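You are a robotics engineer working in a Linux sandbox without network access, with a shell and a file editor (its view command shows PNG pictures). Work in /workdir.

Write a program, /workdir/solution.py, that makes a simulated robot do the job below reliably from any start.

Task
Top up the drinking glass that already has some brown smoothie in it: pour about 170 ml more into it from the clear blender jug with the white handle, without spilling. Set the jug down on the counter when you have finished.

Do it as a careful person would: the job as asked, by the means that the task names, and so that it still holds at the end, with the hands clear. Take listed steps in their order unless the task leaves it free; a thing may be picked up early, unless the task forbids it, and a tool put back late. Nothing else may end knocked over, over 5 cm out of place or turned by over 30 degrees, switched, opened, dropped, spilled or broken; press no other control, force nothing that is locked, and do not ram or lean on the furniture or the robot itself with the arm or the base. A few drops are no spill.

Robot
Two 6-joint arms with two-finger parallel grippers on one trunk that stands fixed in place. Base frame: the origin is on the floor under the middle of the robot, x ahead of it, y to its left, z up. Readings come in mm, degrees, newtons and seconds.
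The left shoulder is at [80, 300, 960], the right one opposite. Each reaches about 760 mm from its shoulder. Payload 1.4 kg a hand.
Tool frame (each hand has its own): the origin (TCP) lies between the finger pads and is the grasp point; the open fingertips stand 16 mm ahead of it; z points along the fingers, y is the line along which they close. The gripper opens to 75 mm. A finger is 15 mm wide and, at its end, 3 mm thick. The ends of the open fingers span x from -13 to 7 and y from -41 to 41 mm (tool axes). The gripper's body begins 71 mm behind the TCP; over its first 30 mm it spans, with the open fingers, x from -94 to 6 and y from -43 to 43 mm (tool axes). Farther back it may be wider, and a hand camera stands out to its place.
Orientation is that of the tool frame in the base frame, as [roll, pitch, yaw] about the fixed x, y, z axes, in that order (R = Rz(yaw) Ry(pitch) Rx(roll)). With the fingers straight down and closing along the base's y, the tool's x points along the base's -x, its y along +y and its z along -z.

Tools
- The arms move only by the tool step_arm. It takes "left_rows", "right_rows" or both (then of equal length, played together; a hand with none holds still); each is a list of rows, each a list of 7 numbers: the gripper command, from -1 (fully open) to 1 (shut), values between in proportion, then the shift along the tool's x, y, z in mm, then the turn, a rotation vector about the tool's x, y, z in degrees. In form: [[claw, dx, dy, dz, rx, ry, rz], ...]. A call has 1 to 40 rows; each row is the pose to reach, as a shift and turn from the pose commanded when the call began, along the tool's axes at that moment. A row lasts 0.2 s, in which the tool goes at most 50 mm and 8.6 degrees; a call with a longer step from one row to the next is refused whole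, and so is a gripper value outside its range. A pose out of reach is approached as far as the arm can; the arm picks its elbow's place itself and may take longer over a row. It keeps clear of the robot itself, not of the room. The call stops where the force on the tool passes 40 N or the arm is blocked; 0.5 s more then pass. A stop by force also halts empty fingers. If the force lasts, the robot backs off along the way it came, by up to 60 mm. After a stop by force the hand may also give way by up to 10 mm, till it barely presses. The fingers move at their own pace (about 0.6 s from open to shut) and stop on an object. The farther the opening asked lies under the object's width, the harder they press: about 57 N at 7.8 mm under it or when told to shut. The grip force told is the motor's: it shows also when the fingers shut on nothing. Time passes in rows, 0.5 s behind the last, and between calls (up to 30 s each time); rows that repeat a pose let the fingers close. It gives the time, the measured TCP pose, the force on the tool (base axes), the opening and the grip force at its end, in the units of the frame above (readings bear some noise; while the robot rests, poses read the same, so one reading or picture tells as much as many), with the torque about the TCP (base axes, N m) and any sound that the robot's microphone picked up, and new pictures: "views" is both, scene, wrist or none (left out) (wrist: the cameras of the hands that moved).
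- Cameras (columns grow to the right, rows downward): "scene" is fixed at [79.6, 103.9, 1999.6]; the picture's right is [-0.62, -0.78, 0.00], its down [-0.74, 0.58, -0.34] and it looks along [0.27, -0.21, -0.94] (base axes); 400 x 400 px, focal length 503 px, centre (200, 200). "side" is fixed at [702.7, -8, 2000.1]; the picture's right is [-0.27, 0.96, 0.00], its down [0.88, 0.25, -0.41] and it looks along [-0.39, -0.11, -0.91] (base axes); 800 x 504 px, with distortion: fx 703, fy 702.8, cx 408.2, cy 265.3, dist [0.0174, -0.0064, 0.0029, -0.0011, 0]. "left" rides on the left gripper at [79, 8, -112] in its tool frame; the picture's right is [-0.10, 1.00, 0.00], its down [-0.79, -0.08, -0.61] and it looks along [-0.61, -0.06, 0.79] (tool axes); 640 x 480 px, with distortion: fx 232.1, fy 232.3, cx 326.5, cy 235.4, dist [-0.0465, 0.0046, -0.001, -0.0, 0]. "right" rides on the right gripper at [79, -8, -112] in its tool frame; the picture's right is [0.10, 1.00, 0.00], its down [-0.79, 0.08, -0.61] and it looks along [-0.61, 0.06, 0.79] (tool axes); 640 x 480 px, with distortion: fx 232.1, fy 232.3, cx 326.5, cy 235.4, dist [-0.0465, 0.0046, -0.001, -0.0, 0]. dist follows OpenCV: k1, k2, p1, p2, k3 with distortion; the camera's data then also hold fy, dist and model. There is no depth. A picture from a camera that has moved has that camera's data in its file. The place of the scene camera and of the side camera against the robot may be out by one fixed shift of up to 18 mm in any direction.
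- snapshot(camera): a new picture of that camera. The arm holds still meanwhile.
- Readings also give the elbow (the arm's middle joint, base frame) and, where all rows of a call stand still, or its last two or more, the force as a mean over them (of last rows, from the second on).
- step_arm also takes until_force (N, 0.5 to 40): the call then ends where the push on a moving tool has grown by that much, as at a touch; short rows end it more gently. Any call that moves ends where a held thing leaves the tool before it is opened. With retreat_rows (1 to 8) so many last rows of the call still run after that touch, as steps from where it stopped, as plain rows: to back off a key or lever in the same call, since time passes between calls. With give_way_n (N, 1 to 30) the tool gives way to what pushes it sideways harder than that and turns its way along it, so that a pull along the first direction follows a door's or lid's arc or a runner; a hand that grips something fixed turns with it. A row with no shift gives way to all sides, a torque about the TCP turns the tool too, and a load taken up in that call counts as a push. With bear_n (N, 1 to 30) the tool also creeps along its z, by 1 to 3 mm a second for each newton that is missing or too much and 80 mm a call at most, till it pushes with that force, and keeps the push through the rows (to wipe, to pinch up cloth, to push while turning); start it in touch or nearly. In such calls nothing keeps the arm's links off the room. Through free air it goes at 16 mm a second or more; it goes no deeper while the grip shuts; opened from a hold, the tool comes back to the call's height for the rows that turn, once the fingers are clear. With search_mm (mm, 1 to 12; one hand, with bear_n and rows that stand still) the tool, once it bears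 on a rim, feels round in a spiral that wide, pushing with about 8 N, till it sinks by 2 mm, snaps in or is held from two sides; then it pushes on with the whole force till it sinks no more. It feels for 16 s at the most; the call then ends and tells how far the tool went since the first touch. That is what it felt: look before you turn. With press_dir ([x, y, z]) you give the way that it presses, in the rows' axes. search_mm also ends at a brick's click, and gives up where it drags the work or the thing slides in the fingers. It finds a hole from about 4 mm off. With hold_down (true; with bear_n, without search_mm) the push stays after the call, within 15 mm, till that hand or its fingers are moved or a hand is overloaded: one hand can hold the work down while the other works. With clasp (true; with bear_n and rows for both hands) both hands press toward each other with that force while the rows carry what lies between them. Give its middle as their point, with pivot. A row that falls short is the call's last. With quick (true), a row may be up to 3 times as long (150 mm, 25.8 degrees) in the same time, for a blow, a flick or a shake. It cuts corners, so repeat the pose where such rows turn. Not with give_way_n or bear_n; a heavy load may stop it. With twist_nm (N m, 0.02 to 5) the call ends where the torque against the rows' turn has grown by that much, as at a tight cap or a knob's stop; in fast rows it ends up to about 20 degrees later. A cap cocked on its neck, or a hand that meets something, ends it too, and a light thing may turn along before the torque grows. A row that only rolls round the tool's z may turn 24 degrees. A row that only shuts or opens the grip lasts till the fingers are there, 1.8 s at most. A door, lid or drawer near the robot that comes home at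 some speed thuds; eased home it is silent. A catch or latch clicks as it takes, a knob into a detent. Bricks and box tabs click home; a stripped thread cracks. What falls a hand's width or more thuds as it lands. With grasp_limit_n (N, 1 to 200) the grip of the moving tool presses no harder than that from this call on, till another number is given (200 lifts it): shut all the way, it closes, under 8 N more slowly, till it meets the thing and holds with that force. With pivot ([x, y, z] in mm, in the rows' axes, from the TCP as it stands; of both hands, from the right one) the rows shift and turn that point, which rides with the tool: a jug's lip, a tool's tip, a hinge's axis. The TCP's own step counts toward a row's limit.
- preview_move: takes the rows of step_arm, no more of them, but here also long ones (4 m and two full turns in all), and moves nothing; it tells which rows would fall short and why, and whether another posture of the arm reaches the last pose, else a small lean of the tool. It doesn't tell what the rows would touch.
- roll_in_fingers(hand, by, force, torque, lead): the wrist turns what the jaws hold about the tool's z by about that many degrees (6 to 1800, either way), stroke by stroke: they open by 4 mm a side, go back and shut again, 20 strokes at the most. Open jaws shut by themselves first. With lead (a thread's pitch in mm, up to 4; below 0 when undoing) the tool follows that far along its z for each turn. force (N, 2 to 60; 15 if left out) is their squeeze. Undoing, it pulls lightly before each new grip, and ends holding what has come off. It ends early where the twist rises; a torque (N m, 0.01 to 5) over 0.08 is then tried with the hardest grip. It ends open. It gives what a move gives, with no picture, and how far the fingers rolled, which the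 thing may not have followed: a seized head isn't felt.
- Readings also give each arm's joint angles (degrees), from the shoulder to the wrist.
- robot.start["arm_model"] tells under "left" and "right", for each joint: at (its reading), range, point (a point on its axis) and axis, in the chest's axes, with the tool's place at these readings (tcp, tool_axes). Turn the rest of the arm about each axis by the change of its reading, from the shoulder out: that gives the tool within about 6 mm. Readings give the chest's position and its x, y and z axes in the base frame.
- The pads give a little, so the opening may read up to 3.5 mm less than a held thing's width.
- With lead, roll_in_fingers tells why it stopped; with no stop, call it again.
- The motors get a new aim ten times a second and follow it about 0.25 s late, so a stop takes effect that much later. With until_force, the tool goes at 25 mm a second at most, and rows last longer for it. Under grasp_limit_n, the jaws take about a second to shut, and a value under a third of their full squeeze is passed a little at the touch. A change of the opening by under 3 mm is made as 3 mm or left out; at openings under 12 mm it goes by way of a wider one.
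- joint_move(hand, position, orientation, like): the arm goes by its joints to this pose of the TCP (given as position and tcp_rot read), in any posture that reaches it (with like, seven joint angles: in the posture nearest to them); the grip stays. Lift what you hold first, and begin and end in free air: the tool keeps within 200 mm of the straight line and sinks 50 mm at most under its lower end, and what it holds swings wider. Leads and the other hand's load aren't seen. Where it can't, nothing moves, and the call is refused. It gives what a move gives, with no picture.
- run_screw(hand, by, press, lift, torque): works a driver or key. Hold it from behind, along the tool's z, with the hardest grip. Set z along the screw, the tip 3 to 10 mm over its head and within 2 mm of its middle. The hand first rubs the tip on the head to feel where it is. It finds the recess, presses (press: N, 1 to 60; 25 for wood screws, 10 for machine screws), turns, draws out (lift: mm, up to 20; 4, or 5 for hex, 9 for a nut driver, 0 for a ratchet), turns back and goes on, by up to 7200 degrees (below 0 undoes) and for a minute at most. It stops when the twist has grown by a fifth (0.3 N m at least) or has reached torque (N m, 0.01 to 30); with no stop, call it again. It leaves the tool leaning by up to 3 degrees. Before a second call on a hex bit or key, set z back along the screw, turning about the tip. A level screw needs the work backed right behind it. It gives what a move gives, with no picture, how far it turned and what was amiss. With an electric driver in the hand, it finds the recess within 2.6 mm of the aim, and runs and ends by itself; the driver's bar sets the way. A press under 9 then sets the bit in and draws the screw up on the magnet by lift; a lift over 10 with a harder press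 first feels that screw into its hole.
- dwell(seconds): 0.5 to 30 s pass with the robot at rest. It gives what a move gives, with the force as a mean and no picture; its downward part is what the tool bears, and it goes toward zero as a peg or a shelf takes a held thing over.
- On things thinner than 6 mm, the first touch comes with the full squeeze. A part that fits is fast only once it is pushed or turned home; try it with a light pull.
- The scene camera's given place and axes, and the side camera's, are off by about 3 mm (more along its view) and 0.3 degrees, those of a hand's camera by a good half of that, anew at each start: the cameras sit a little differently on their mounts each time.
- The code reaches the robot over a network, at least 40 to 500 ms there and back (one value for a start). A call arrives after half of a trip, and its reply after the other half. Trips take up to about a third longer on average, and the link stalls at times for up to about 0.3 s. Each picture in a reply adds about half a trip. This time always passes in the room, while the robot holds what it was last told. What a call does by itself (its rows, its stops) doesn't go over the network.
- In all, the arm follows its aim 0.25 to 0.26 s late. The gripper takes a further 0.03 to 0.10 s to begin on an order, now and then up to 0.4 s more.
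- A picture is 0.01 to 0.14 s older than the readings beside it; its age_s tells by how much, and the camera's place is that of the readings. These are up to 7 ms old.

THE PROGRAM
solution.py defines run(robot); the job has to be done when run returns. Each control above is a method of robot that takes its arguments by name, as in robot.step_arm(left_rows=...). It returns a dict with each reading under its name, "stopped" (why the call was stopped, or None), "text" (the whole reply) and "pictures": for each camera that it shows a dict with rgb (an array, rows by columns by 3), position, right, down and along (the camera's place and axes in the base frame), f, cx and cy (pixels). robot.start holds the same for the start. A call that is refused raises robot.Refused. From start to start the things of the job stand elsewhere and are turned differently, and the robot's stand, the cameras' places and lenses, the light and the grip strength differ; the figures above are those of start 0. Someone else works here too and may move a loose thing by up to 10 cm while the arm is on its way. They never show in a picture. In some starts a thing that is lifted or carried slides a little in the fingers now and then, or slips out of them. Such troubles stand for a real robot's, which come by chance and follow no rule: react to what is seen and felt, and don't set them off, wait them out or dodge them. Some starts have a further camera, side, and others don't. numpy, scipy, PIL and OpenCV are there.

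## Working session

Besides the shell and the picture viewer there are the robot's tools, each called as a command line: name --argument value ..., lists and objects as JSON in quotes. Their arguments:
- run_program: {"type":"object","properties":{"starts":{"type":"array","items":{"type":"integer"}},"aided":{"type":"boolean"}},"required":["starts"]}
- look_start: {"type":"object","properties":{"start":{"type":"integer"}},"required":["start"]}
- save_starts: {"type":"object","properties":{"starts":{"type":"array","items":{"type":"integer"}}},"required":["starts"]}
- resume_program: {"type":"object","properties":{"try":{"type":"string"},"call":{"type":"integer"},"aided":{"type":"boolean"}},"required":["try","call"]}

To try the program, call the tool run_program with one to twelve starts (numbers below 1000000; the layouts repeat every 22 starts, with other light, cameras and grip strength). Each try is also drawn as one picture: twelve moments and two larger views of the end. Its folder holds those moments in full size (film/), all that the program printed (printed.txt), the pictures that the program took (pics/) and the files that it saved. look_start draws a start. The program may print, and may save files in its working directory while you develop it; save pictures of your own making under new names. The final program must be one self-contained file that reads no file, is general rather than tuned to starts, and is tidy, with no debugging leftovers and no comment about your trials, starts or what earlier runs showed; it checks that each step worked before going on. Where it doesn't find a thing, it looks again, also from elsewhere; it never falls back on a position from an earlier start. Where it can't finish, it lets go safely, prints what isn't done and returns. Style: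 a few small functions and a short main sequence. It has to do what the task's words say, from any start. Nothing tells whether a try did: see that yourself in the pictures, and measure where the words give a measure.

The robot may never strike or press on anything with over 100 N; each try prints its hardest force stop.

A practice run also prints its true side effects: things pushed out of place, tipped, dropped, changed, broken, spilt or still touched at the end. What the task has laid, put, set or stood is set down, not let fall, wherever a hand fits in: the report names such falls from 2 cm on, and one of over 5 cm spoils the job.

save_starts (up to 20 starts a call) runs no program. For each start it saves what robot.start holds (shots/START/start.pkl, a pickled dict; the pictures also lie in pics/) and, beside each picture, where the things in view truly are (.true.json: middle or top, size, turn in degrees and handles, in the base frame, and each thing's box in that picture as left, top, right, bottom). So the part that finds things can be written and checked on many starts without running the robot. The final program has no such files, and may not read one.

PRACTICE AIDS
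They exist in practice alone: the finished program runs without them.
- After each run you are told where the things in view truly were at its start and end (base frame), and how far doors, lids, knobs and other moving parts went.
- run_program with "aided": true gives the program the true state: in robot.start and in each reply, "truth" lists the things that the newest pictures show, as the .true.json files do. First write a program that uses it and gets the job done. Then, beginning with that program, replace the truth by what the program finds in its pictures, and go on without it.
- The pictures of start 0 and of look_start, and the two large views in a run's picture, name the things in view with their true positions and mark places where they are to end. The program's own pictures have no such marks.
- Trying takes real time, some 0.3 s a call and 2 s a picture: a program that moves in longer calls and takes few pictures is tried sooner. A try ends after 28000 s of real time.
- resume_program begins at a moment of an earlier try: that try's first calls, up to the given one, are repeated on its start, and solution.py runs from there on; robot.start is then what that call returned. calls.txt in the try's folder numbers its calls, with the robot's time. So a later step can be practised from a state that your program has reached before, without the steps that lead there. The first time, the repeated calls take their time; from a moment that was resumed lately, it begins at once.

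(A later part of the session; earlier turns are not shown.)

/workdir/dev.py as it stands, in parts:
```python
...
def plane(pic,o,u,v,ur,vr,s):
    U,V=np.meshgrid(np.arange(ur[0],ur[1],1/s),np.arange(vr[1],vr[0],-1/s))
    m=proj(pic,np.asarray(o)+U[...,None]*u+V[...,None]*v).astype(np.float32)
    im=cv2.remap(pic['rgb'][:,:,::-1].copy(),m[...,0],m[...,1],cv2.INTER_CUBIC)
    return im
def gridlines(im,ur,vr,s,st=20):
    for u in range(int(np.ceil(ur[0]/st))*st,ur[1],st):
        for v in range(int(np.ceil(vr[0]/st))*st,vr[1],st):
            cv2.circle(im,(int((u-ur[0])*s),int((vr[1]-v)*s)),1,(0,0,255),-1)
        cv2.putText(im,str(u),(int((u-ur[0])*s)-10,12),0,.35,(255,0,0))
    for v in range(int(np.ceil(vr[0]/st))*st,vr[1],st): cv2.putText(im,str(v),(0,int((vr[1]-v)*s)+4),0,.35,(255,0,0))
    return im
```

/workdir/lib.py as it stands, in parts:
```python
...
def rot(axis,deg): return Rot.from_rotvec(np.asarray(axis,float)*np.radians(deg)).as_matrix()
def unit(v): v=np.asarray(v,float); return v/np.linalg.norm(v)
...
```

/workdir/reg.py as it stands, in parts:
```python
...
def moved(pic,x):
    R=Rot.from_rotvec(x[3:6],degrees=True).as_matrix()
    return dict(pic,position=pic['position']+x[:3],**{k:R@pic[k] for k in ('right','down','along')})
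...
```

View /workdir/v/a.png

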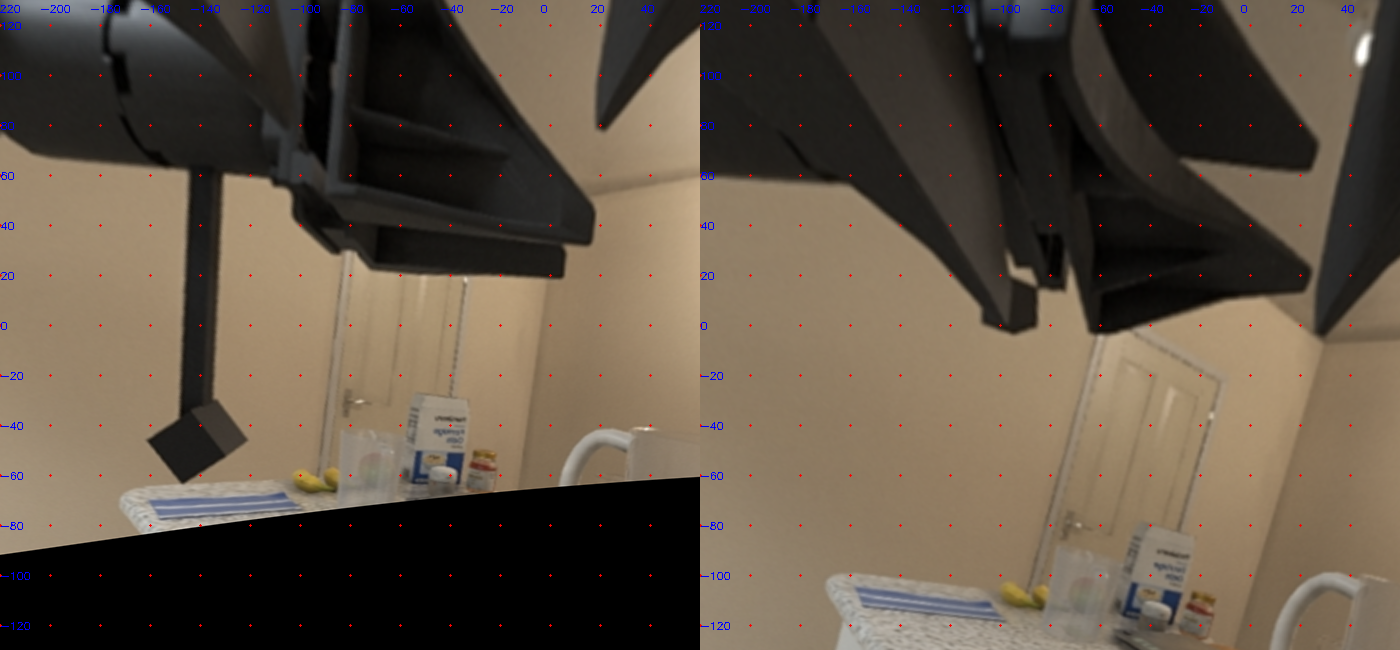

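```bash
cd /workdir; mkdir -p src; cat > src/a_base.py <<'E'
import cv2
import numpy as np
from scipy.optimize import least_squares
from scipy.spatial.transform import Rotation

EX, EY, EZ = np.eye(3)
FORWARD = np.array([[0, 0, 1.0], [0, 1, 0], [-1, 0, 0]])
SIDE = {"left": 1, "right": -1}
LOW = np.array([-148, -88, 16, -88, 2, -118.0])
HIGH = np.array([173, 118, 175, 88, 178, 118.0])
STIFFNESS = np.array([80, 80, 80, 10, 10, 10.0])
WRIST = np.array([166.3, 0, -44])
COUNTER = 940.0


class GiveUp(Exception):
    """The job cannot go on."""


def turn(axis, degrees):
    return cv2.Rodrigues(np.asarray(axis, float) * np.radians(degrees))[0]


def rotvec(R):
    return Rotation.from_matrix(R).as_rotvec(degrees=True)


def norm(v):
    return np.linalg.norm(v, axis=-1)


def heading(degrees):
    return np.array([np.cos(np.radians(degrees)), np.sin(np.radians(degrees)), 0])


def aim(yaw, pitch, roll=0):
    """Tool axes with the fingers pointing along yaw, dipped by pitch."""
    return turn(EZ, yaw) @ turn(EY, pitch) @ turn(EX, roll) @ FORWARD


def forward(side, q):
    """Tool place, tool axes, and shoulder, elbow and the two wrist points."""
    R = turn(EZ, -side * q[0])
    points = [np.array([60, 300.0 * side, 960]) + 20 * R[:, 0]]
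    for angle, link in ((q[1], [0, 0, 264]), (q[2] - 90, [245, 0, 60]), (q[3], [74, 0, 0])):
        R = R @ turn(EY, angle)
        points.append(points[-1] + R @ link)
    R = R @ turn(EZ, side * (q[4] - 90)) @ turn(EX, -side * q[5])
    return points[-1] + R @ WRIST, R @ FORWARD, np.array(points)


def inverse(side, p, R):
    """Joint angles for a tool pose; the elbow comes out straight where it is too far."""
    R = R @ FORWARD.T
    w = p - R @ WRIST - [60, 300.0 * side, 960]
    swing = np.arctan2(w[1], w[0])
    M = turn(EZ, -np.degrees(swing)) @ R
    pitch = np.arctan2(-M[2, 0], M[0, 0])
    r, z = np.hypot(w[0], w[1]) - 20 - 74 * np.cos(pitch), w[2] + 74 * np.sin(pitch)
    d, fore = np.hypot(r, z), np.hypot(245, 60)
    q2 = np.arctan2(r, z) - np.arccos(np.clip((264**2 + d**2 - fore**2) / (528 * d), -1, 1))
    q3 = np.arccos(np.clip((d**2 - 264**2 - fore**2) / (528 * fore), -1, 1)) + np.arctan2(60, 245)
    q5 = np.pi / 2 + side * np.arcsin(np.clip(M[1, 0], -1, 1))
    q6 = side * np.arctan2(M[1, 2], M[1, 1])
    return np.degrees([-side * swing, q2, q3, pitch - q2 - q3 + np.pi / 2, q5, q6])


def jacobian(side, q, point):
    """Motion of a point on the tool (mm) and turn of the tool for one radian at each joint."""
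    _, R, points = forward(side, q)
    base = turn(EZ, -side * q[0])
    up = base @ turn(EY, q[1] + q[2] + q[3] - 90) @ EZ
    axes = np.array([-side * EZ, base[:, 1], base[:, 1], base[:, 1], side * up, -side * R[:, 2]])
    origins = np.vstack([[60, 300.0 * side, 960], points, points[3]])
    return np.hstack([np.cross(axes, point - origins), axes]).T


def slack(q):
    """Degrees left to the nearest joint limit."""
    return min((q - LOW).min(), (HIGH - q).min())


def between(a, b, count):
    """Poses along the straight way from pose a (left out) to pose b."""
    spin = rotvec(b[1] @ a[1].T)
    return [(a[0] + (b[0] - a[0]) * t, turn(spin, t) @ a[1]) for t in np.arange(1, count + 1) / count]


E
cat > src/b_cam.py <<'E'
def project(pic, points):
    d = np.asarray(points) - pic["position"]
    z = np.maximum(d @ pic["along"], 0.2 * norm(d))
    x, y = d @ pic["right"] / z, d @ pic["down"] / z
    k1, k2, p1, p2, k3 = pic.get("dist", np.zeros(5))
    r = x * x + y * y
    k = 1 + r * (k1 + r * (k2 + r * k3))
    x, y = x * k + 2 * p1 * x * y + p2 * (r + 2 * x * x), y * k + p1 * (r + 2 * y * y) + 2 * p2 * x * y
    return np.stack([pic["cx"] + pic["f"] * x, pic["cy"] + pic.get("fy", pic["f"]) * y], -1)


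def sample(image, uv):
    uv = uv.astype(np.float32)
    flat = uv.reshape(-1, uv.shape[-2], 2)
    out = cv2.remap(image, flat, None, cv2.INTER_LINEAR, borderMode=cv2.BORDER_REPLICATE)
    return out.reshape(uv.shape[:-1] + image.shape[2:])


def in_view(pic, uv):
    """Pixels that lie in the picture and, for a hand's camera, beside the gripper."""
    u, v = uv[..., 0], uv[..., 1]
    height, width = pic["rgb"].shape[:2]
    ok = (u > 2) & (u < width - 3) & (v > 2) & (v < height - 3)
    if "hand" in pic:
        ok &= (v < 190) | (abs(u - 322) > np.minimum(190, v - 110))
    return ok


def displaced(pic, error):
    R = turn(error[3:], 1)
    return dict(pic, position=pic["position"] + error[:3], **{k: R @ pic[k] for k in ("right", "down", "along")})


def blur(image, sigma):
    return cv2.GaussianBlur(image, (0, 0), sigma)


CELL = 1.5
MAP_CORNER = np.array([300.0, -600.0])
MAP = np.dstack([*np.mgrid[300:1050:CELL, -600:600:CELL], np.full((500, 800), COUNTER)])


def speckles(pic):
    """The counter's pattern as seen from above, and where the picture shows it well."""
    uv, reach = project(pic, MAP), norm(MAP - pic["position"])
    ok = in_view(pic, uv) & (reach**2 < 7 * pic["f"] * (pic["position"][2] - COUNTER))
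    flat = sample(np.log(cv2.cvtColor(pic["rgb"], cv2.COLOR_RGB2GRAY) + np.float32(10)), uv)
    flat = blur(flat, 1.3 if "hand" in pic else 0.7) - blur(flat, 4)
    return flat / np.sqrt(blur(flat * flat, 6) + 1e-4) * ok, ok


def match_speckles(reference, pic, search, half=14):
    """Places on the counter as the picture has them, and as the reference has them."""
    flat, ok = speckles(pic)
    ok = cv2.erode((ok & reference[1]).astype(np.uint8), np.ones((2 * half - 3,) * 2, np.uint8))
    pairs = []
    for i, j in (np.argwhere(ok[half:-half:half, half:-half:half]) + 1) * half:
        i0, j0 = max(0, i - half - search), max(0, j - half - search)
        area = reference[0][i0:i + half + search + 1, j0:j + half + search + 1]
        c = cv2.matchTemplate(area, flat[i - half:i + half + 1, j - half:j + half + 1], cv2.TM_CCOEFF_NORMED)
        a, b = np.unravel_index(c.argmax(), c.shape)
        if c[a, b] > 0.4 and 0 < a < c.shape[0] - 1 and 0 < b < c.shape[1] - 1:
            pairs.append((i, j, i0 + half + a + peak(*c[a - 1:a + 2, b]), j0 + half + b + peak(*c[a, b - 1:b + 2])))
    pairs = np.reshape(pairs, (-1, 2, 2)) * CELL + MAP_CORNER
    return pairs[:, 0], pairs[:, 1]


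def peak(left, middle, right):
    return 0.5 * (left - right) / (left - 2 * middle + right - 1e-9)


def register(reference, pic, error):
    """How far a hand's camera truly lies from its reading, by the counter's pattern; None if unseen."""
    for search in (40, 10, 4):
        guess = displaced(pic, error)
        seen, true = match_speckles(reference, guess, search)
        if len(seen) < 12:
            return None
        _, good = cv2.findHomography(seen, true, cv2.RANSAC, 4 if search > 20 else 2.5, maxIters=4000)
        good = good.ravel() > 0
        rays = (np.c_[seen, np.full(len(seen), COUNTER)] - guess["position"])[good] @ turn(error[3:], 1)

        def misfit(e, start=error):
            r, eye = rays @ turn(e[3:], 1).T, pic["position"] + e[:3]
            hits = (eye + r * (COUNTER - eye[2]) / r[:, 2:])[:, :2]
            return np.r_[(hits - true[good]).ravel(), (e - start) / [15, 15, 15, 5, 5, 5]]

        error = least_squares(misfit, error, loss="soft_l1").x
    return error if good.sum() >= 30 and norm(error[:3]) < 50 and norm(error[3:]) < 15 else None


E
cat > src/c_arm.py <<'E'
class Arm:
    """One arm. Poses are true ones, in the scene camera's frame; joint angles are readings."""

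    def __init__(self, robot, name):
        self.robot, self.name, self.side = robot, name, SIDE[name]
        self.read(robot.start)
        self.goal, self.command = self.q.copy(), self.q.copy()
        self.claw = -1.0
        self.offsets, self.lean, self.shift = np.zeros(6), np.zeros(3), np.zeros(3)
        self.weight, self.centre, self.trim = 0.0, np.zeros(3), np.zeros(6)

    def read(self, reply):
        self.q = np.delete(reply[self.name + "_joint angles"], 2)
        self.gap = reply[self.name + "_finger_gap"]
        self.reply = reply

    def pose(self, q=None):
        p, R, _ = forward(self.side, (self.q if q is None else q) + self.offsets)
        return p + R @ self.lean + self.shift, R

    def joints(self, p, R):
        return inverse(self.side, p - R @ self.lean - self.shift, R) - self.offsets

    def sag(self, q):
        """Degrees that each joint gives for one newton of load."""
        p, R, _ = forward(self.side, q)
        return -np.degrees(jacobian(self.side, q, p + R @ self.centre)[2] / 1000 / STIFFNESS)

    def follow(self, goals, weight=None, rest=1, **options):
        """Pass through these joint angles, a row each, while the load goes over to weight."""
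        weights = np.linspace(self.weight, self.weight if weight is None else weight, len(goals) + 1)[1:]
        steps = [(self.goal, self.command, self.weight)]
        for goal, load in zip(goals, weights):
            command = np.clip(goal - load * self.sag(goal) + self.trim, LOW + 0.5, HIGH - 0.5)
            a, b = forward(self.side, steps[-1][1]), forward(self.side, command)
            count = int(max(norm(b[0] - a[0]) / 42, norm(rotvec(b[1] @ a[1].T)) / 7.5)) + 1
            steps += [(goal, c, load) for c in np.linspace(steps[-1][1], command, count + 1)[1:]]
        steps = steps[1:] + steps[-1:] * rest
        for first in range(0, len(steps), 40):
            p0, R0, _ = forward(self.side, self.command)
            poses = [forward(self.side, step[1]) for step in steps[first:first + 40]]
            rows = [[self.claw, *(R0.T @ (p - p0)).tolist(), *rotvec(R0.T @ R).tolist()] for p, R, _ in poses]
            self.read(self.robot.step_arm(**{self.name + "_rows": rows}, **options))
            if self.reply["stopped"]:
                print("STOP", self.reply["stopped"])
                self.goal, self.command, self.weight, self.trim = self.q.copy(), self.q.copy(), 0.0, np.zeros(6)
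                return False
            self.goal, self.command, self.weight = steps[first:first + 40][-1]
        return True

    def line(self, p, R=None, speed=25, spin=4, rows=1, **options):
        here = self.pose(self.goal)
        R = here[1] if R is None else R
        count = max(rows, int(max(norm(p - here[0]) / speed, norm(rotvec(R @ here[1].T)) / spin)) + 1)
        return self.follow([self.joints(*pose) for pose in between(here, (p, R), count)], **options)

    def swing(self, q, **options):
        count = int(abs(q - self.goal).max() / 5) + 1
        return self.follow(np.linspace(self.goal, q, count + 1)[1:], **options)

    def settle(self, gain=0.8):
        self.trim = self.trim + gain * (self.goal - self.q)
        return self.follow([self.goal])

    def grip(self, claw):
        self.claw = claw
        return self.follow([self.goal], rest=4)


class Sight:
    """Takes pictures and learns from them where the hands truly are."""

    def __init__(self, robot, arms):
        self.robot, self.arms, self.records = robot, arms, []
        self.reference = speckles(robot.start["pictures"]["scene"])
        self.model = np.zeros(21)
        for arm in arms:
            self.place(arm, robot.start["pictures"][arm.name])

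    def predicted(self, model, side, q, eye):
        own = model[:9] if side > 0 else model[9:18]
        J = jacobian(side, q, eye)
        return np.r_[J[:3] @ np.radians(own[:6]) + forward(side, q)[1] @ own[6:] + model[18:], J[3:] @ own[:6]]

    def place(self, arm, pic):
        pic = dict(pic, hand=arm.name)
        guess = self.predicted(self.model, arm.side, arm.q, pic["position"])
        error = register(self.reference, pic, guess)
        if error is not None:
            self.records.append((arm.side, arm.q, pic["position"], error))
            self.learn()
        self.last = (guess, error)
        return dict(displaced(pic, guess if error is None else error), placed=error is not None)

    def learn(self):
        spread = np.r_[([1.5] * 3 + [2.5] * 3 + [4] * 3) * 2, [10] * 3]

        def misfit(model):
            errors = [(self.predicted(model, *r[:3]) - r[3]) / [1.5, 1.5, 1.5, 0.3, 0.3, 0.3] for r in self.records]
            return np.r_[np.ravel(errors), model / spread]

        self.model = least_squares(misfit, self.model, loss="soft_l1").x
        for arm in self.arms:
            own = self.model[:9] if arm.side > 0 else self.model[9:18]
            arm.offsets, arm.lean, arm.shift = own[:6], own[6:], self.model[18:]

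    def look(self, arm):
        reply = self.robot.snapshot(camera=arm.name)
        return self.place(arm, reply["pictures"][arm.name])


E
cat > x1.py <<'E'
import builtins,functools,pickle
np.set_printoptions(precision=1,suppress=True,linewidth=200)
LIP=np.array([75,0,245.])
def thing(r,name): return [t for t in r['truth'] if name in t['name']][0]
def eye(arm,c,az,pitch,dist,z,roll=0):
    R=aim(az,pitch,roll);return arm.joints(np.array([c[0],c[1],z])-dist*heading(az)-R@[79,8*arm.side,-112],R)
def run(robot):
    global print
    print=functools.partial(builtins.print,file=open('log.txt','w'),flush=True)
    L,A=Arm(robot,'left'),Arm(robot,'right');S=Sight(robot,(L,A));rec=[]
    def show(tag):
        p,R=A.pose();pd,Rd=A.pose(A.goal);P=forward(-1,A.q);C=forward(-1,A.command)
        print(tag,'t',A.reply['t'],'e',p-pd,rotvec(R@Rd.T),'q',A.q.round(),'q-qc',A.q-A.command,'lag',round(norm(P[0]-C[0])),round(norm(rotvec(P[1]@C[1].T)),1),'gap',A.gap)
    def jug():
        t=thing(robot.snapshot(camera='scene'),'jug');p,R=A.pose();c,h=np.array(t['centre']),np.array(t['handles'][0])
        print('   jug',t['yaw'],t['tilt'],t['foot_top_z'],'in tool',R.T@(h+A.shift-p),R.T@(c-h))
    J=thing(robot.start,'jug');Rj=turn(EZ,J['yaw']);pj=np.array(J['centre'])-[0,0,123]+Rj@[28,0,0]
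    g=np.array(thing(robot.start,'glass')['centre']);g[2]=1054
    A.swing(inverse(-1,np.array([260,-330,1150.]),aim(10,20)))
    A.swing(eye(A,pj,20,30,290,1180));S.look(A)
    A.swing(eye(A,pj,0,25,280,1130));S.look(A)
    L.swing(eye(L,g,-30,30,240,1130));S.look(L)
    L.swing(eye(L,g,-60,28,210,1085));rec.append(('L0',S.look(L)))
    print(S.model);pj=pj+A.shift*[1,1,0];g=g+A.shift*[1,1,0]
    hR=aim(-90,PITCH);hp=np.array([-121,0,ZG])+hR[:,2]*5
    R=Rj@hR;h=pj+Rj@hp
    A.claw=-0.25
    A.swing(A.joints(h-R[:,2]*80,R));A.settle()
    A.line(h,speed=15);A.settle();show('in');jug()
    A.grip(1);show('grip');jug()
    A.centre=R.T@(pj+[0,0,95]-h)
    A.line(h+[0,0,60],rows=14,weight=10.5,rest=0);show('lift');jug()
    A.settle();show('settle');jug()
    if not A.follow([A.goal],rest=20): return
    show('hold');jug()
    S.learn=lambda:0
    b=100
    def pose(tilt):
        R=turn(EZ,b)@turn(EY,tilt);lip=g+[0,0,max(35,245*np.cos(np.radians(tilt))+60*np.sin(np.radians(tilt))-114+40)]-turn(EZ,b)@[15+max(0,55-tilt)*1.2,0,0]
        return lip+R@(hp-LIP),R@hR
    if not A.line(*pose(3),speed=10,spin=2): return
    show('over');jug()
    if not A.follow([A.joints(*pose(t)) for t in np.arange(4,55.1,1.5)]): return
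    show('55');A.settle();show('55');jug()
    rec.append(('R55',S.look(A)));print(S.last)
    for t in np.arange(56,72,1.):
        if not A.follow([A.joints(*pose(t))],rest=0): return
        show(f'{t} true {np.degrees(np.arccos((A.pose()[1]@hR.T)[2,2])):.1f}')
        r=robot.snapshot(camera='left');rec.append((r['t'],r['pictures']['left']))
        if t%4==0: robot.snapshot(camera='right');jug()
    for k in range(6):
        r=robot.snapshot(camera='left');rec.append((r['t'],r['pictures']['left']));robot.dwell(seconds=0.5)
    A.follow([A.joints(*pose(t)) for t in np.arange(69,40,-3)]);jug()
    r=robot.snapshot(camera='left');rec.append((r['t'],r['pictures']['left']))
    pickle.dump(rec,open('rec.pkl','wb'))
PITCH,ZG=15,160
E
cat src/[abc]_*.py x1.py > solution.py
```

```text
(no output)
```

run_program --starts '[15]' --aided true

```text
start 15: the program crashed; ended at 52 s after 30 calls; force stops 0; side effects: jug tipped; spilled 257 ml or g; jug is still touched; something was spilt; picture: runs/011_start15/film.png
truly, at the start (base frame, mm): blender jug middle [559.0, -155.0, 1063.0], turned 85.0 degrees; patterned glass middle [513.0, 59.0, 997.0], turned 89.0 degrees; top left drawer middle [624.0, 445.0, 813.0], slid to 0.0 (shut 0.0, open 475.0); pulse button middle [653.0, 540.0, 986.0], slid to -0.0 (shut 0.0, open 4.0)
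truly, at the end (base frame, mm): blender jug middle [578.0, -156.0, 1190.0], turned 109.0 degrees; patterned glass middle [513.0, 59.0, 997.0], turned 89.0 degrees; blender lid middle [780.0, -270.0, 964.0], turned -90.0 degrees
truly, parts that move: top left drawer slides from 0 (shut) to 475 (open) mm: 0 at the start, 0 to 0 on the way, 0 at the end; pulse button slides from 0 (shut) to 4 (open) mm: -0 at the start, -0 to -0 on the way, -0 at the end
Traceback (most recent call last):
  File "solution.py", line 339, in run
    r=robot.snapshot(camera='left');rec.append((r['t'],r['pictures']['left']))
                                                ~^^^^^
KeyError: 't'
```

```bash
cd /workdir; cat runs/011_start15/log.txt | sed 's/  */ /g' | cut -c1-200
```

```text
[-0. 0.9 0.3 2. 0.9 -4.2 -6. -3.5 -1.4 1.6 -1.3 0.1 -0.8 0.5 2.8 1. 4.2 -1.1 13.4 -3.6 -2.5]
in t 24.7 e [0.1 3.2 1.6] [ 0.3 -0.5 0.9] q [ 8. 3. 105. -2. 103. 1.] q-qc [ 0.4 -1. 0.5 -0. -0.9 0.2] lag 8 1.4 gap 47.1
 jug 94.0 0 [940.0, 1185.0] in tool [-17.4 -5. 10.6] [56. 90. 1.7]
grip t 26.9 e [ 1.2 12.2 2.5] [ 3.7 -0.8 1.7] q [ 9. 4. 105. -2. 102. 4.] q-qc [ 0.7 -0.8 0.3 -0.2 -2.2 3.3] lag 16 4.4 gap 18.3
 jug 94.0 0 [940.0, 1185.0] in tool [-17.7 -16.4 11. ] [61. 86.7 3.1]
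lift t 30.8 e [ 0.2 2.1 -1.9] [ 2.2 -0.2 0.1] q [ 8. 4. 92. 12. 103. 3.] q-qc [ 0.1 2.8 4.6 13.9 0.4 -4.4] lag 118 22.6 gap 16.8
 jug 89.0 19 [934.0, 1238.0] in tool [-11.2 -13.4 13.9] [80.4 66.9 19.4]
settle t 32.2 e [ 1.1 -0.9 -2.7] [ 0.4 0.1 -0.4] q [ 8. 4. 91. 12. 104. 2.] q-qc [-0. 3. 4.7 13.7 0.7 -4.3] lag 120 22.8 gap 16.8
 jug 88.0 20 [930.0, 1236.0] in tool [-10.6 -12.5 14.2] [80.2 65.5 19.5]
hold t 37.4 e [ 1.1 0. -1.9] [ 0.5 0. -0.3] q [ 8. 4. 91. 12. 104. 2.] q-qc [ 0.1 3. 4.6 13.7 0.7 -4.3] lag 119 22.7 gap 16.8
 jug 88.0 20 [930.0, 1237.0] in tool [-10.8 -13.5 14.2] [80.9 65.5 20.7]
over t 40.3 e [-0.4 -0.9 6.9] [ 0.5 -0.8 -0.7] q [ 8. 6. 90. 10. 90. -5.] q-qc [ 0.2 2.3 3.9 12.3 1.7 -3.9] lag 103 19.0 gap 16.8
 jug 103.0 23 [927.0, 1240.0] in tool [ -9.8 -14. 10.3] [79.6 66.6 20.1]
55 t 48.5 e [-0.1 -4.2 -2.4] [-1.3 0.8 -0.4] q [ 30. 22. 49. 32. 123. -54.] q-qc [-0.2 2.7 3.7 11.6 -1.9 2.8] lag 91 16.7 gap 16.5
55 t 49.6 e [ 1. -1.9 4.7] [-0.2 -1. -0.5] q [ 30. 22. 49. 30. 124. -54.] q-qc [-0.2 2.7 3.6 10.3 -1.4 2.3] lag 86 15.6 gap 16.5
 jug 110.0 74 [1054.0, 1320.0] in tool [-9.5 2.2 19.1] [78.1 68.2 20.6]
(array([ 2.5, 7.5, -3. , 3.7, -2. , 0.6]), None)
56.0 true 56.0 t 51.3 e [-0.1 -1.6 6.8] [ 0.2 -1.3 -0.5] q [ 30. 22. 49. 30. 124. -54.] q-qc [-0.1 2.7 3.4 10.2 -1.3 2.7] lag 84 15.0 gap 16.5
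```

```bash
cd /workdir; cat > t7.py <<'E'
from reg import *
ims=[]
for d,c,yaw,sh,idx in (('runs/010_start15',[559,-155],85,[5.6,4,0],(2,3)),('runs/010_start2',[509,-165],91,[-11.9,-7.4,0],(2,))):
    D=pickle.load(open(d+'/D.pkl','rb'))
    for h,q,pic,x,n,i,R in D:
        if i in idx:
            ims.append(gridlines(plane(moved(pic,x),np.r_[c,940]+sh,rot(EZ,yaw)@EX,EZ,(-120,120),(-10,270),2.4),(-120,120),(-10,270),2.4))
for d,c,yaw,sh,idx in (('runs/010_start19',[550,-117],7,[-1.7,-7.7,0],(2,3,5)),):
    D=pickle.load(open(d+'/D.pkl','rb'))
    for h,q,pic,x,n,i,R in D:
        if i in idx:
            o=np.r_[c,940]+sh-90*rot(EZ,yaw)@EX;v=unit(np.cross(o-pic['position'],EZ))
            ims.append(gridlines(plane(moved(pic,x),o,v,EZ,(-120,120),(-10,270),2.4),(-120,120),(-10,270),2.4))
cv2.imwrite('v/a.png',np.vstack([np.hstack(ims[:3]),np.hstack(ims[3:6])]))
E
python3 t7.py
```

```text
(no output)
```

View /workdir/v/a.png

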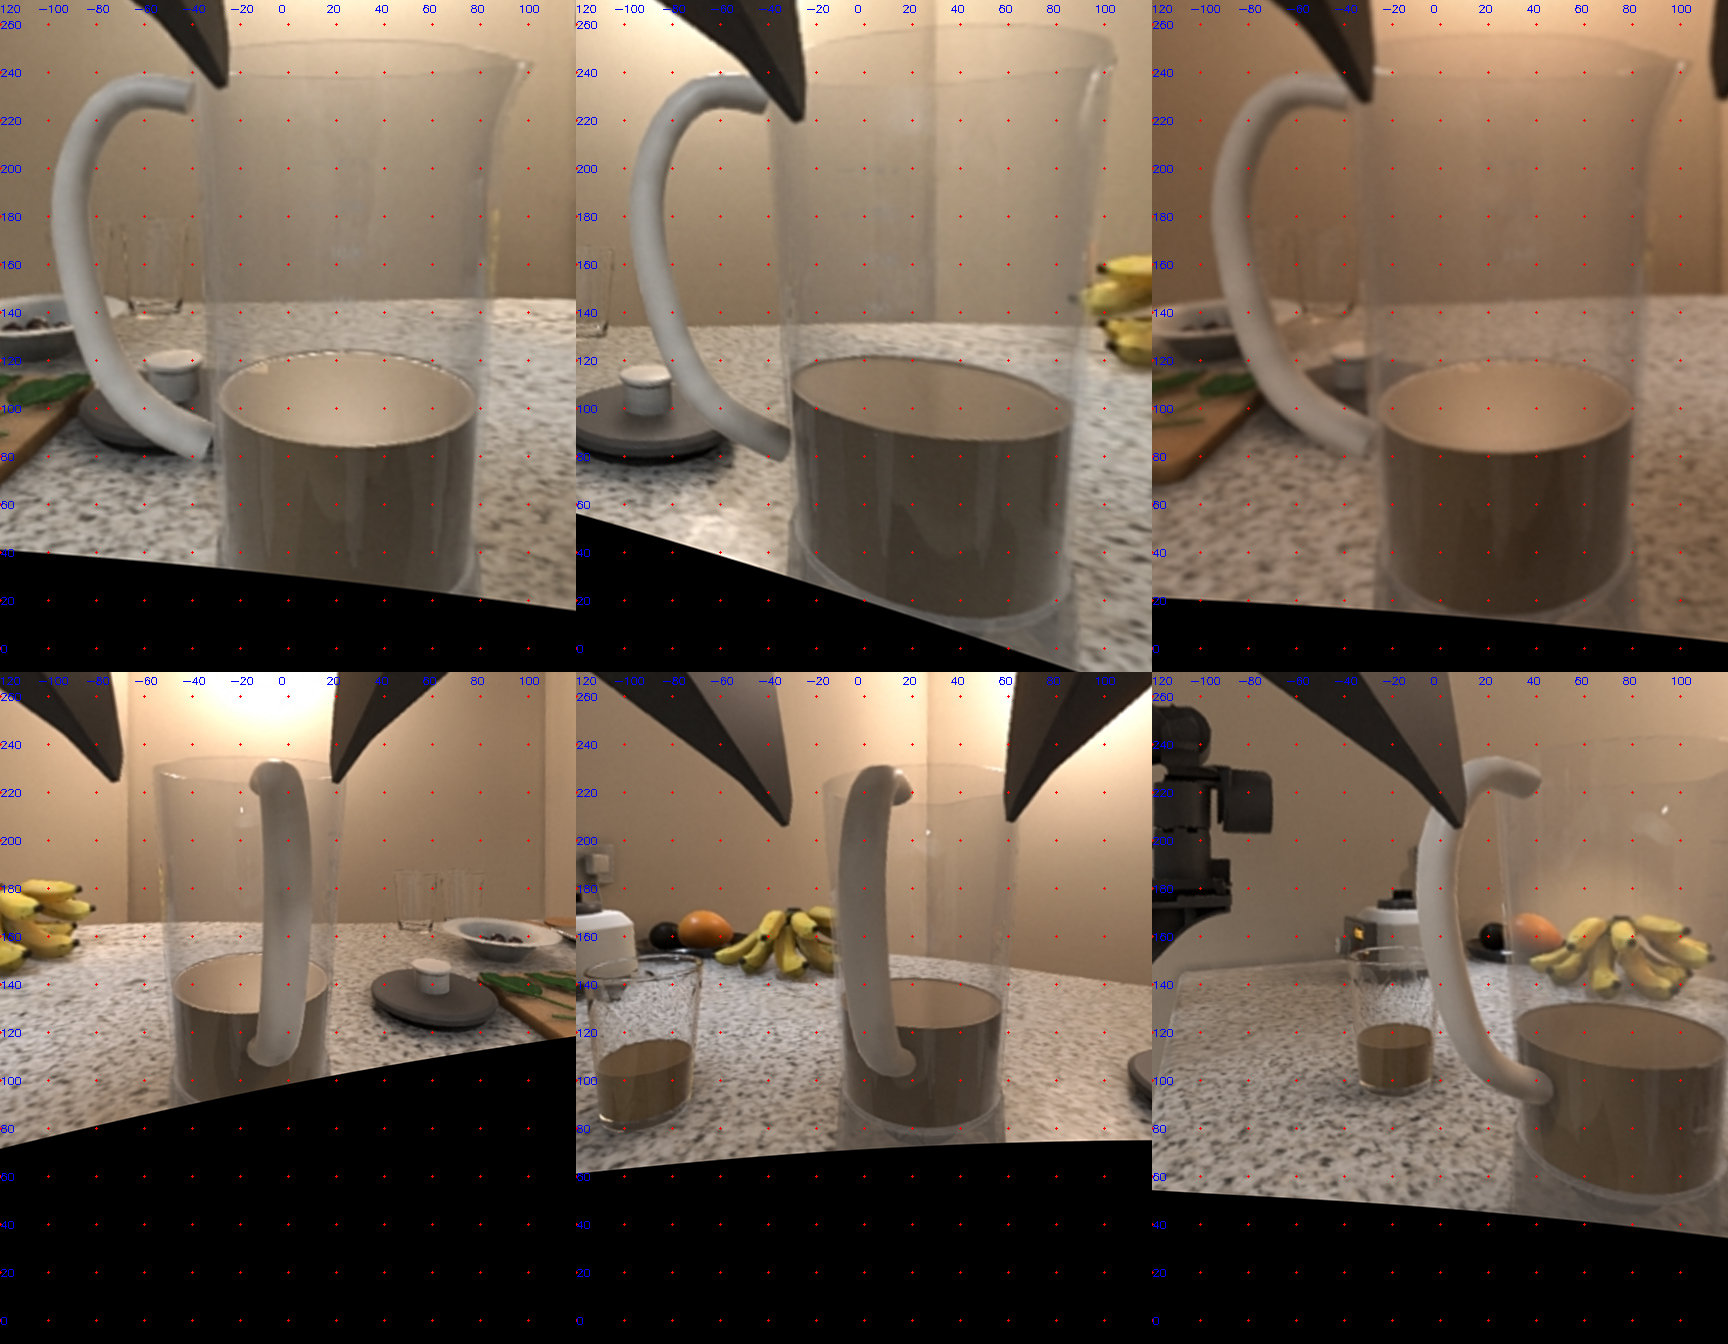

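```bash
cd /workdir; cat > src/d_plan.py <<'E'
HAND_BALLS = np.array([[-3, 32, 4, 14], [-3, -32, 4, 14], [-22, 28, -32, 28], [-22, -28, -32, 28],
                       [-18, 22, -85, 32], [-18, -22, -85, 32], [-70, 22, -85, 32], [-70, -22, -85, 32],
                       [-44, 0, -125, 42], [-44, 0, -170, 58], [85, 0, -118, 24], [40, 0, -118, 14]], float)
GLASS_TOP, GLASS_RADIUS = COUNTER + 114, 42.0
JUG_HEIGHT = 245.0


def balls(arm, q):
    """The arm as balls: x, y, z, radius."""
    p, R = arm.pose(q)
    _, elbow, wrist, _ = forward(arm.side, q)[2]
    links = np.linspace(elbow, wrist, 5)
    return np.vstack([np.c_[p + HAND_BALLS[:, :3] @ R.T, HAND_BALLS[:, 3]], np.c_[links, [50, 42, 42, 42, 50]]])


def glass_post(glass):
    return [(*glass[:2], GLASS_RADIUS + 2, GLASS_TOP)]


def jug_posts(jug):
    top, spout = COUNTER + JUG_HEIGHT, heading(jug[2])[:2]
    return [(*(jug[:2] + 5 * spout), 71, top), (*(jug[:2] - 95 * spout), 35, top)]


def clearance(body, posts, other=None):
    """Least room between these balls and the upright things, the low things and the other arm."""
    x, y, z, r = body.T
    room = [(np.hypot(np.maximum(320 - x, 0), np.maximum(z - COUNTER - 45, 0)) - r).min()]
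    for px, py, radius, top in posts:
        room.append((np.hypot(np.maximum(np.hypot(x - px, y - py) - radius, 0), np.maximum(z - top, 0)) - r).min())
    if other is not None:
        room.append((norm(body[:, None, :3] - other[:, :3]) - r[:, None] - other[:, 3]).min() - 15)
    return min(room)


def route(arm, target, posts, other):
    """Corners of a free way through joint space."""
    start = arm.goal
    need = min(25, *(clearance(balls(arm, q), posts, other) - 3 for q in (start, target)))

    def free(a, b):
        steps = np.linspace(a, b, int(abs(b - a).max() / 3) + 2)[1:]
        return all(clearance(balls(arm, q), posts, other) > need for q in steps)

    if free(start, target):
        return [target]
    random = np.random.default_rng(0)
    for attempt in range(600):
        shares = (0.5,) if attempt < 150 else (0.15, 0.85)
        away = np.array([0, -20, -15, 0, 0, 0]) + random.normal(0, [10, 15, 15, 15, 15, 5]) * min(2, 0.5 + attempt / 60)
        corners = [np.clip(start + (target - start) * s + away, LOW + 5, HIGH - 5) for s in shares] + [target]
        if all(free(a, b) for a, b in zip([start] + corners, corners)):
            return corners
    raise GiveUp(f"no free way for the {arm.name} arm")


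def travel(arm, target, posts, other):
    for corner in route(arm, target, posts, balls(other, other.q)):
        if not arm.swing(corner):
            raise GiveUp(f"the {arm.name} arm was stopped on its way")


def rest_pose(arm):
    """Drawn back from the counter, looking over it."""
    return inverse(arm.side, np.array([240, 345.0 * arm.side, 1120]), aim(-12 * arm.side, 28))


def camera_at(arm, eye, R):
    return arm.joints(eye - R @ [79, 8 * arm.side, -112], R)


E
cat > x2.py <<'E'
import builtins,functools,pickle
np.set_printoptions(precision=1,suppress=True,linewidth=200)
def thing(r,name): return [t for t in r['truth'] if name in t['name']][0]
def run(robot):
    global print
    print=functools.partial(builtins.print,file=open('log.txt','w'),flush=True)
    L,A=Arm(robot,'left'),Arm(robot,'right');S=Sight(robot,(L,A));rec={}
    J=thing(robot.start,'jug');jug=np.r_[(np.array(J['centre'])+27*heading(J['yaw']))[:2],J['yaw']]
    g=np.array(thing(robot.start,'glass')['centre']);posts=jug_posts(jug)+glass_post(g)
    rec['truth']=(jug,g)
    for a,o in ((L,A),(A,L)):
        if a.q[2]>105: a.line(a.pose()[0]+[-30,0,130])
        travel(a,rest_pose(a),posts,o);rec[a.name]=S.look(a);print(a.name,S.last)
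    for c in ('scene','side'):
        if c in robot.start['pictures']: rec[c]=robot.start['pictures'][c]
    best=[]
    Rj=turn(EZ,jug[2]);pj=np.r_[jug[:2],COUNTER]
    for a,o in ((L,A),(A,L)):
        for side in (1,-1):
          for skew in (0,25,50):
            R=Rj@aim(-(90-skew)*side,10);h=pj+Rj@[-117,0,165]
            m=min(slack(a.joints(h-d*R[:,2],R)) for d in (0,70))
            best.append((min(m,10)*10+m/10-skew,a,o,R,h))
    _,a,o,R,h=max(best,key=lambda b:b[0])
    R2=turn(R[:,1],15)@R
    for name,q in (('near',a.joints(h-100*R2[:,2],R2)),('pre',a.joints(h-70*R[:,2],R))):
        if slack(q)>0 and clearance(balls(a,q),posts)>5:
            travel(a,q,posts,o);rec[name]=S.look(a);print(name,S.last)
    travel(a,rest_pose(a),posts,o)
    az=np.degrees(np.arctan2(g[1]-300,g[0]-60))-15
    q=camera_at(L,np.r_[g[:2],1075]-215*heading(az),aim(az,28))
    if slack(q)>0 and clearance(balls(L,q),posts)>5:
        travel(L,q,posts,A);rec['glass']=S.look(L);print('glass',S.last)
    rec['model']=S.model;rec['end']=robot.snapshot(camera='scene')
    for n in ('jug','glass'): print(thing(robot.start,n)['centre'],thing(rec['end'],n)['centre'])
    pickle.dump(rec,open('rec.pkl','wb'))
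E
cat src/[a-d]_*.py x2.py > solution.py; python3 - <<'E'
exec(open('solution.py').read())
class A: side=1
print(rest_pose(A),forward(1,rest_pose(A))[2])
E
```

```text
[-51.5 -44.1 113.   71.1  37.8 -43.3] [[  72.4  315.7  960. ]
 [ -41.8  171.8 1149.6]
 [  87.   334.  1293.6]
 [ 116.6  371.2 1236.9]]
```

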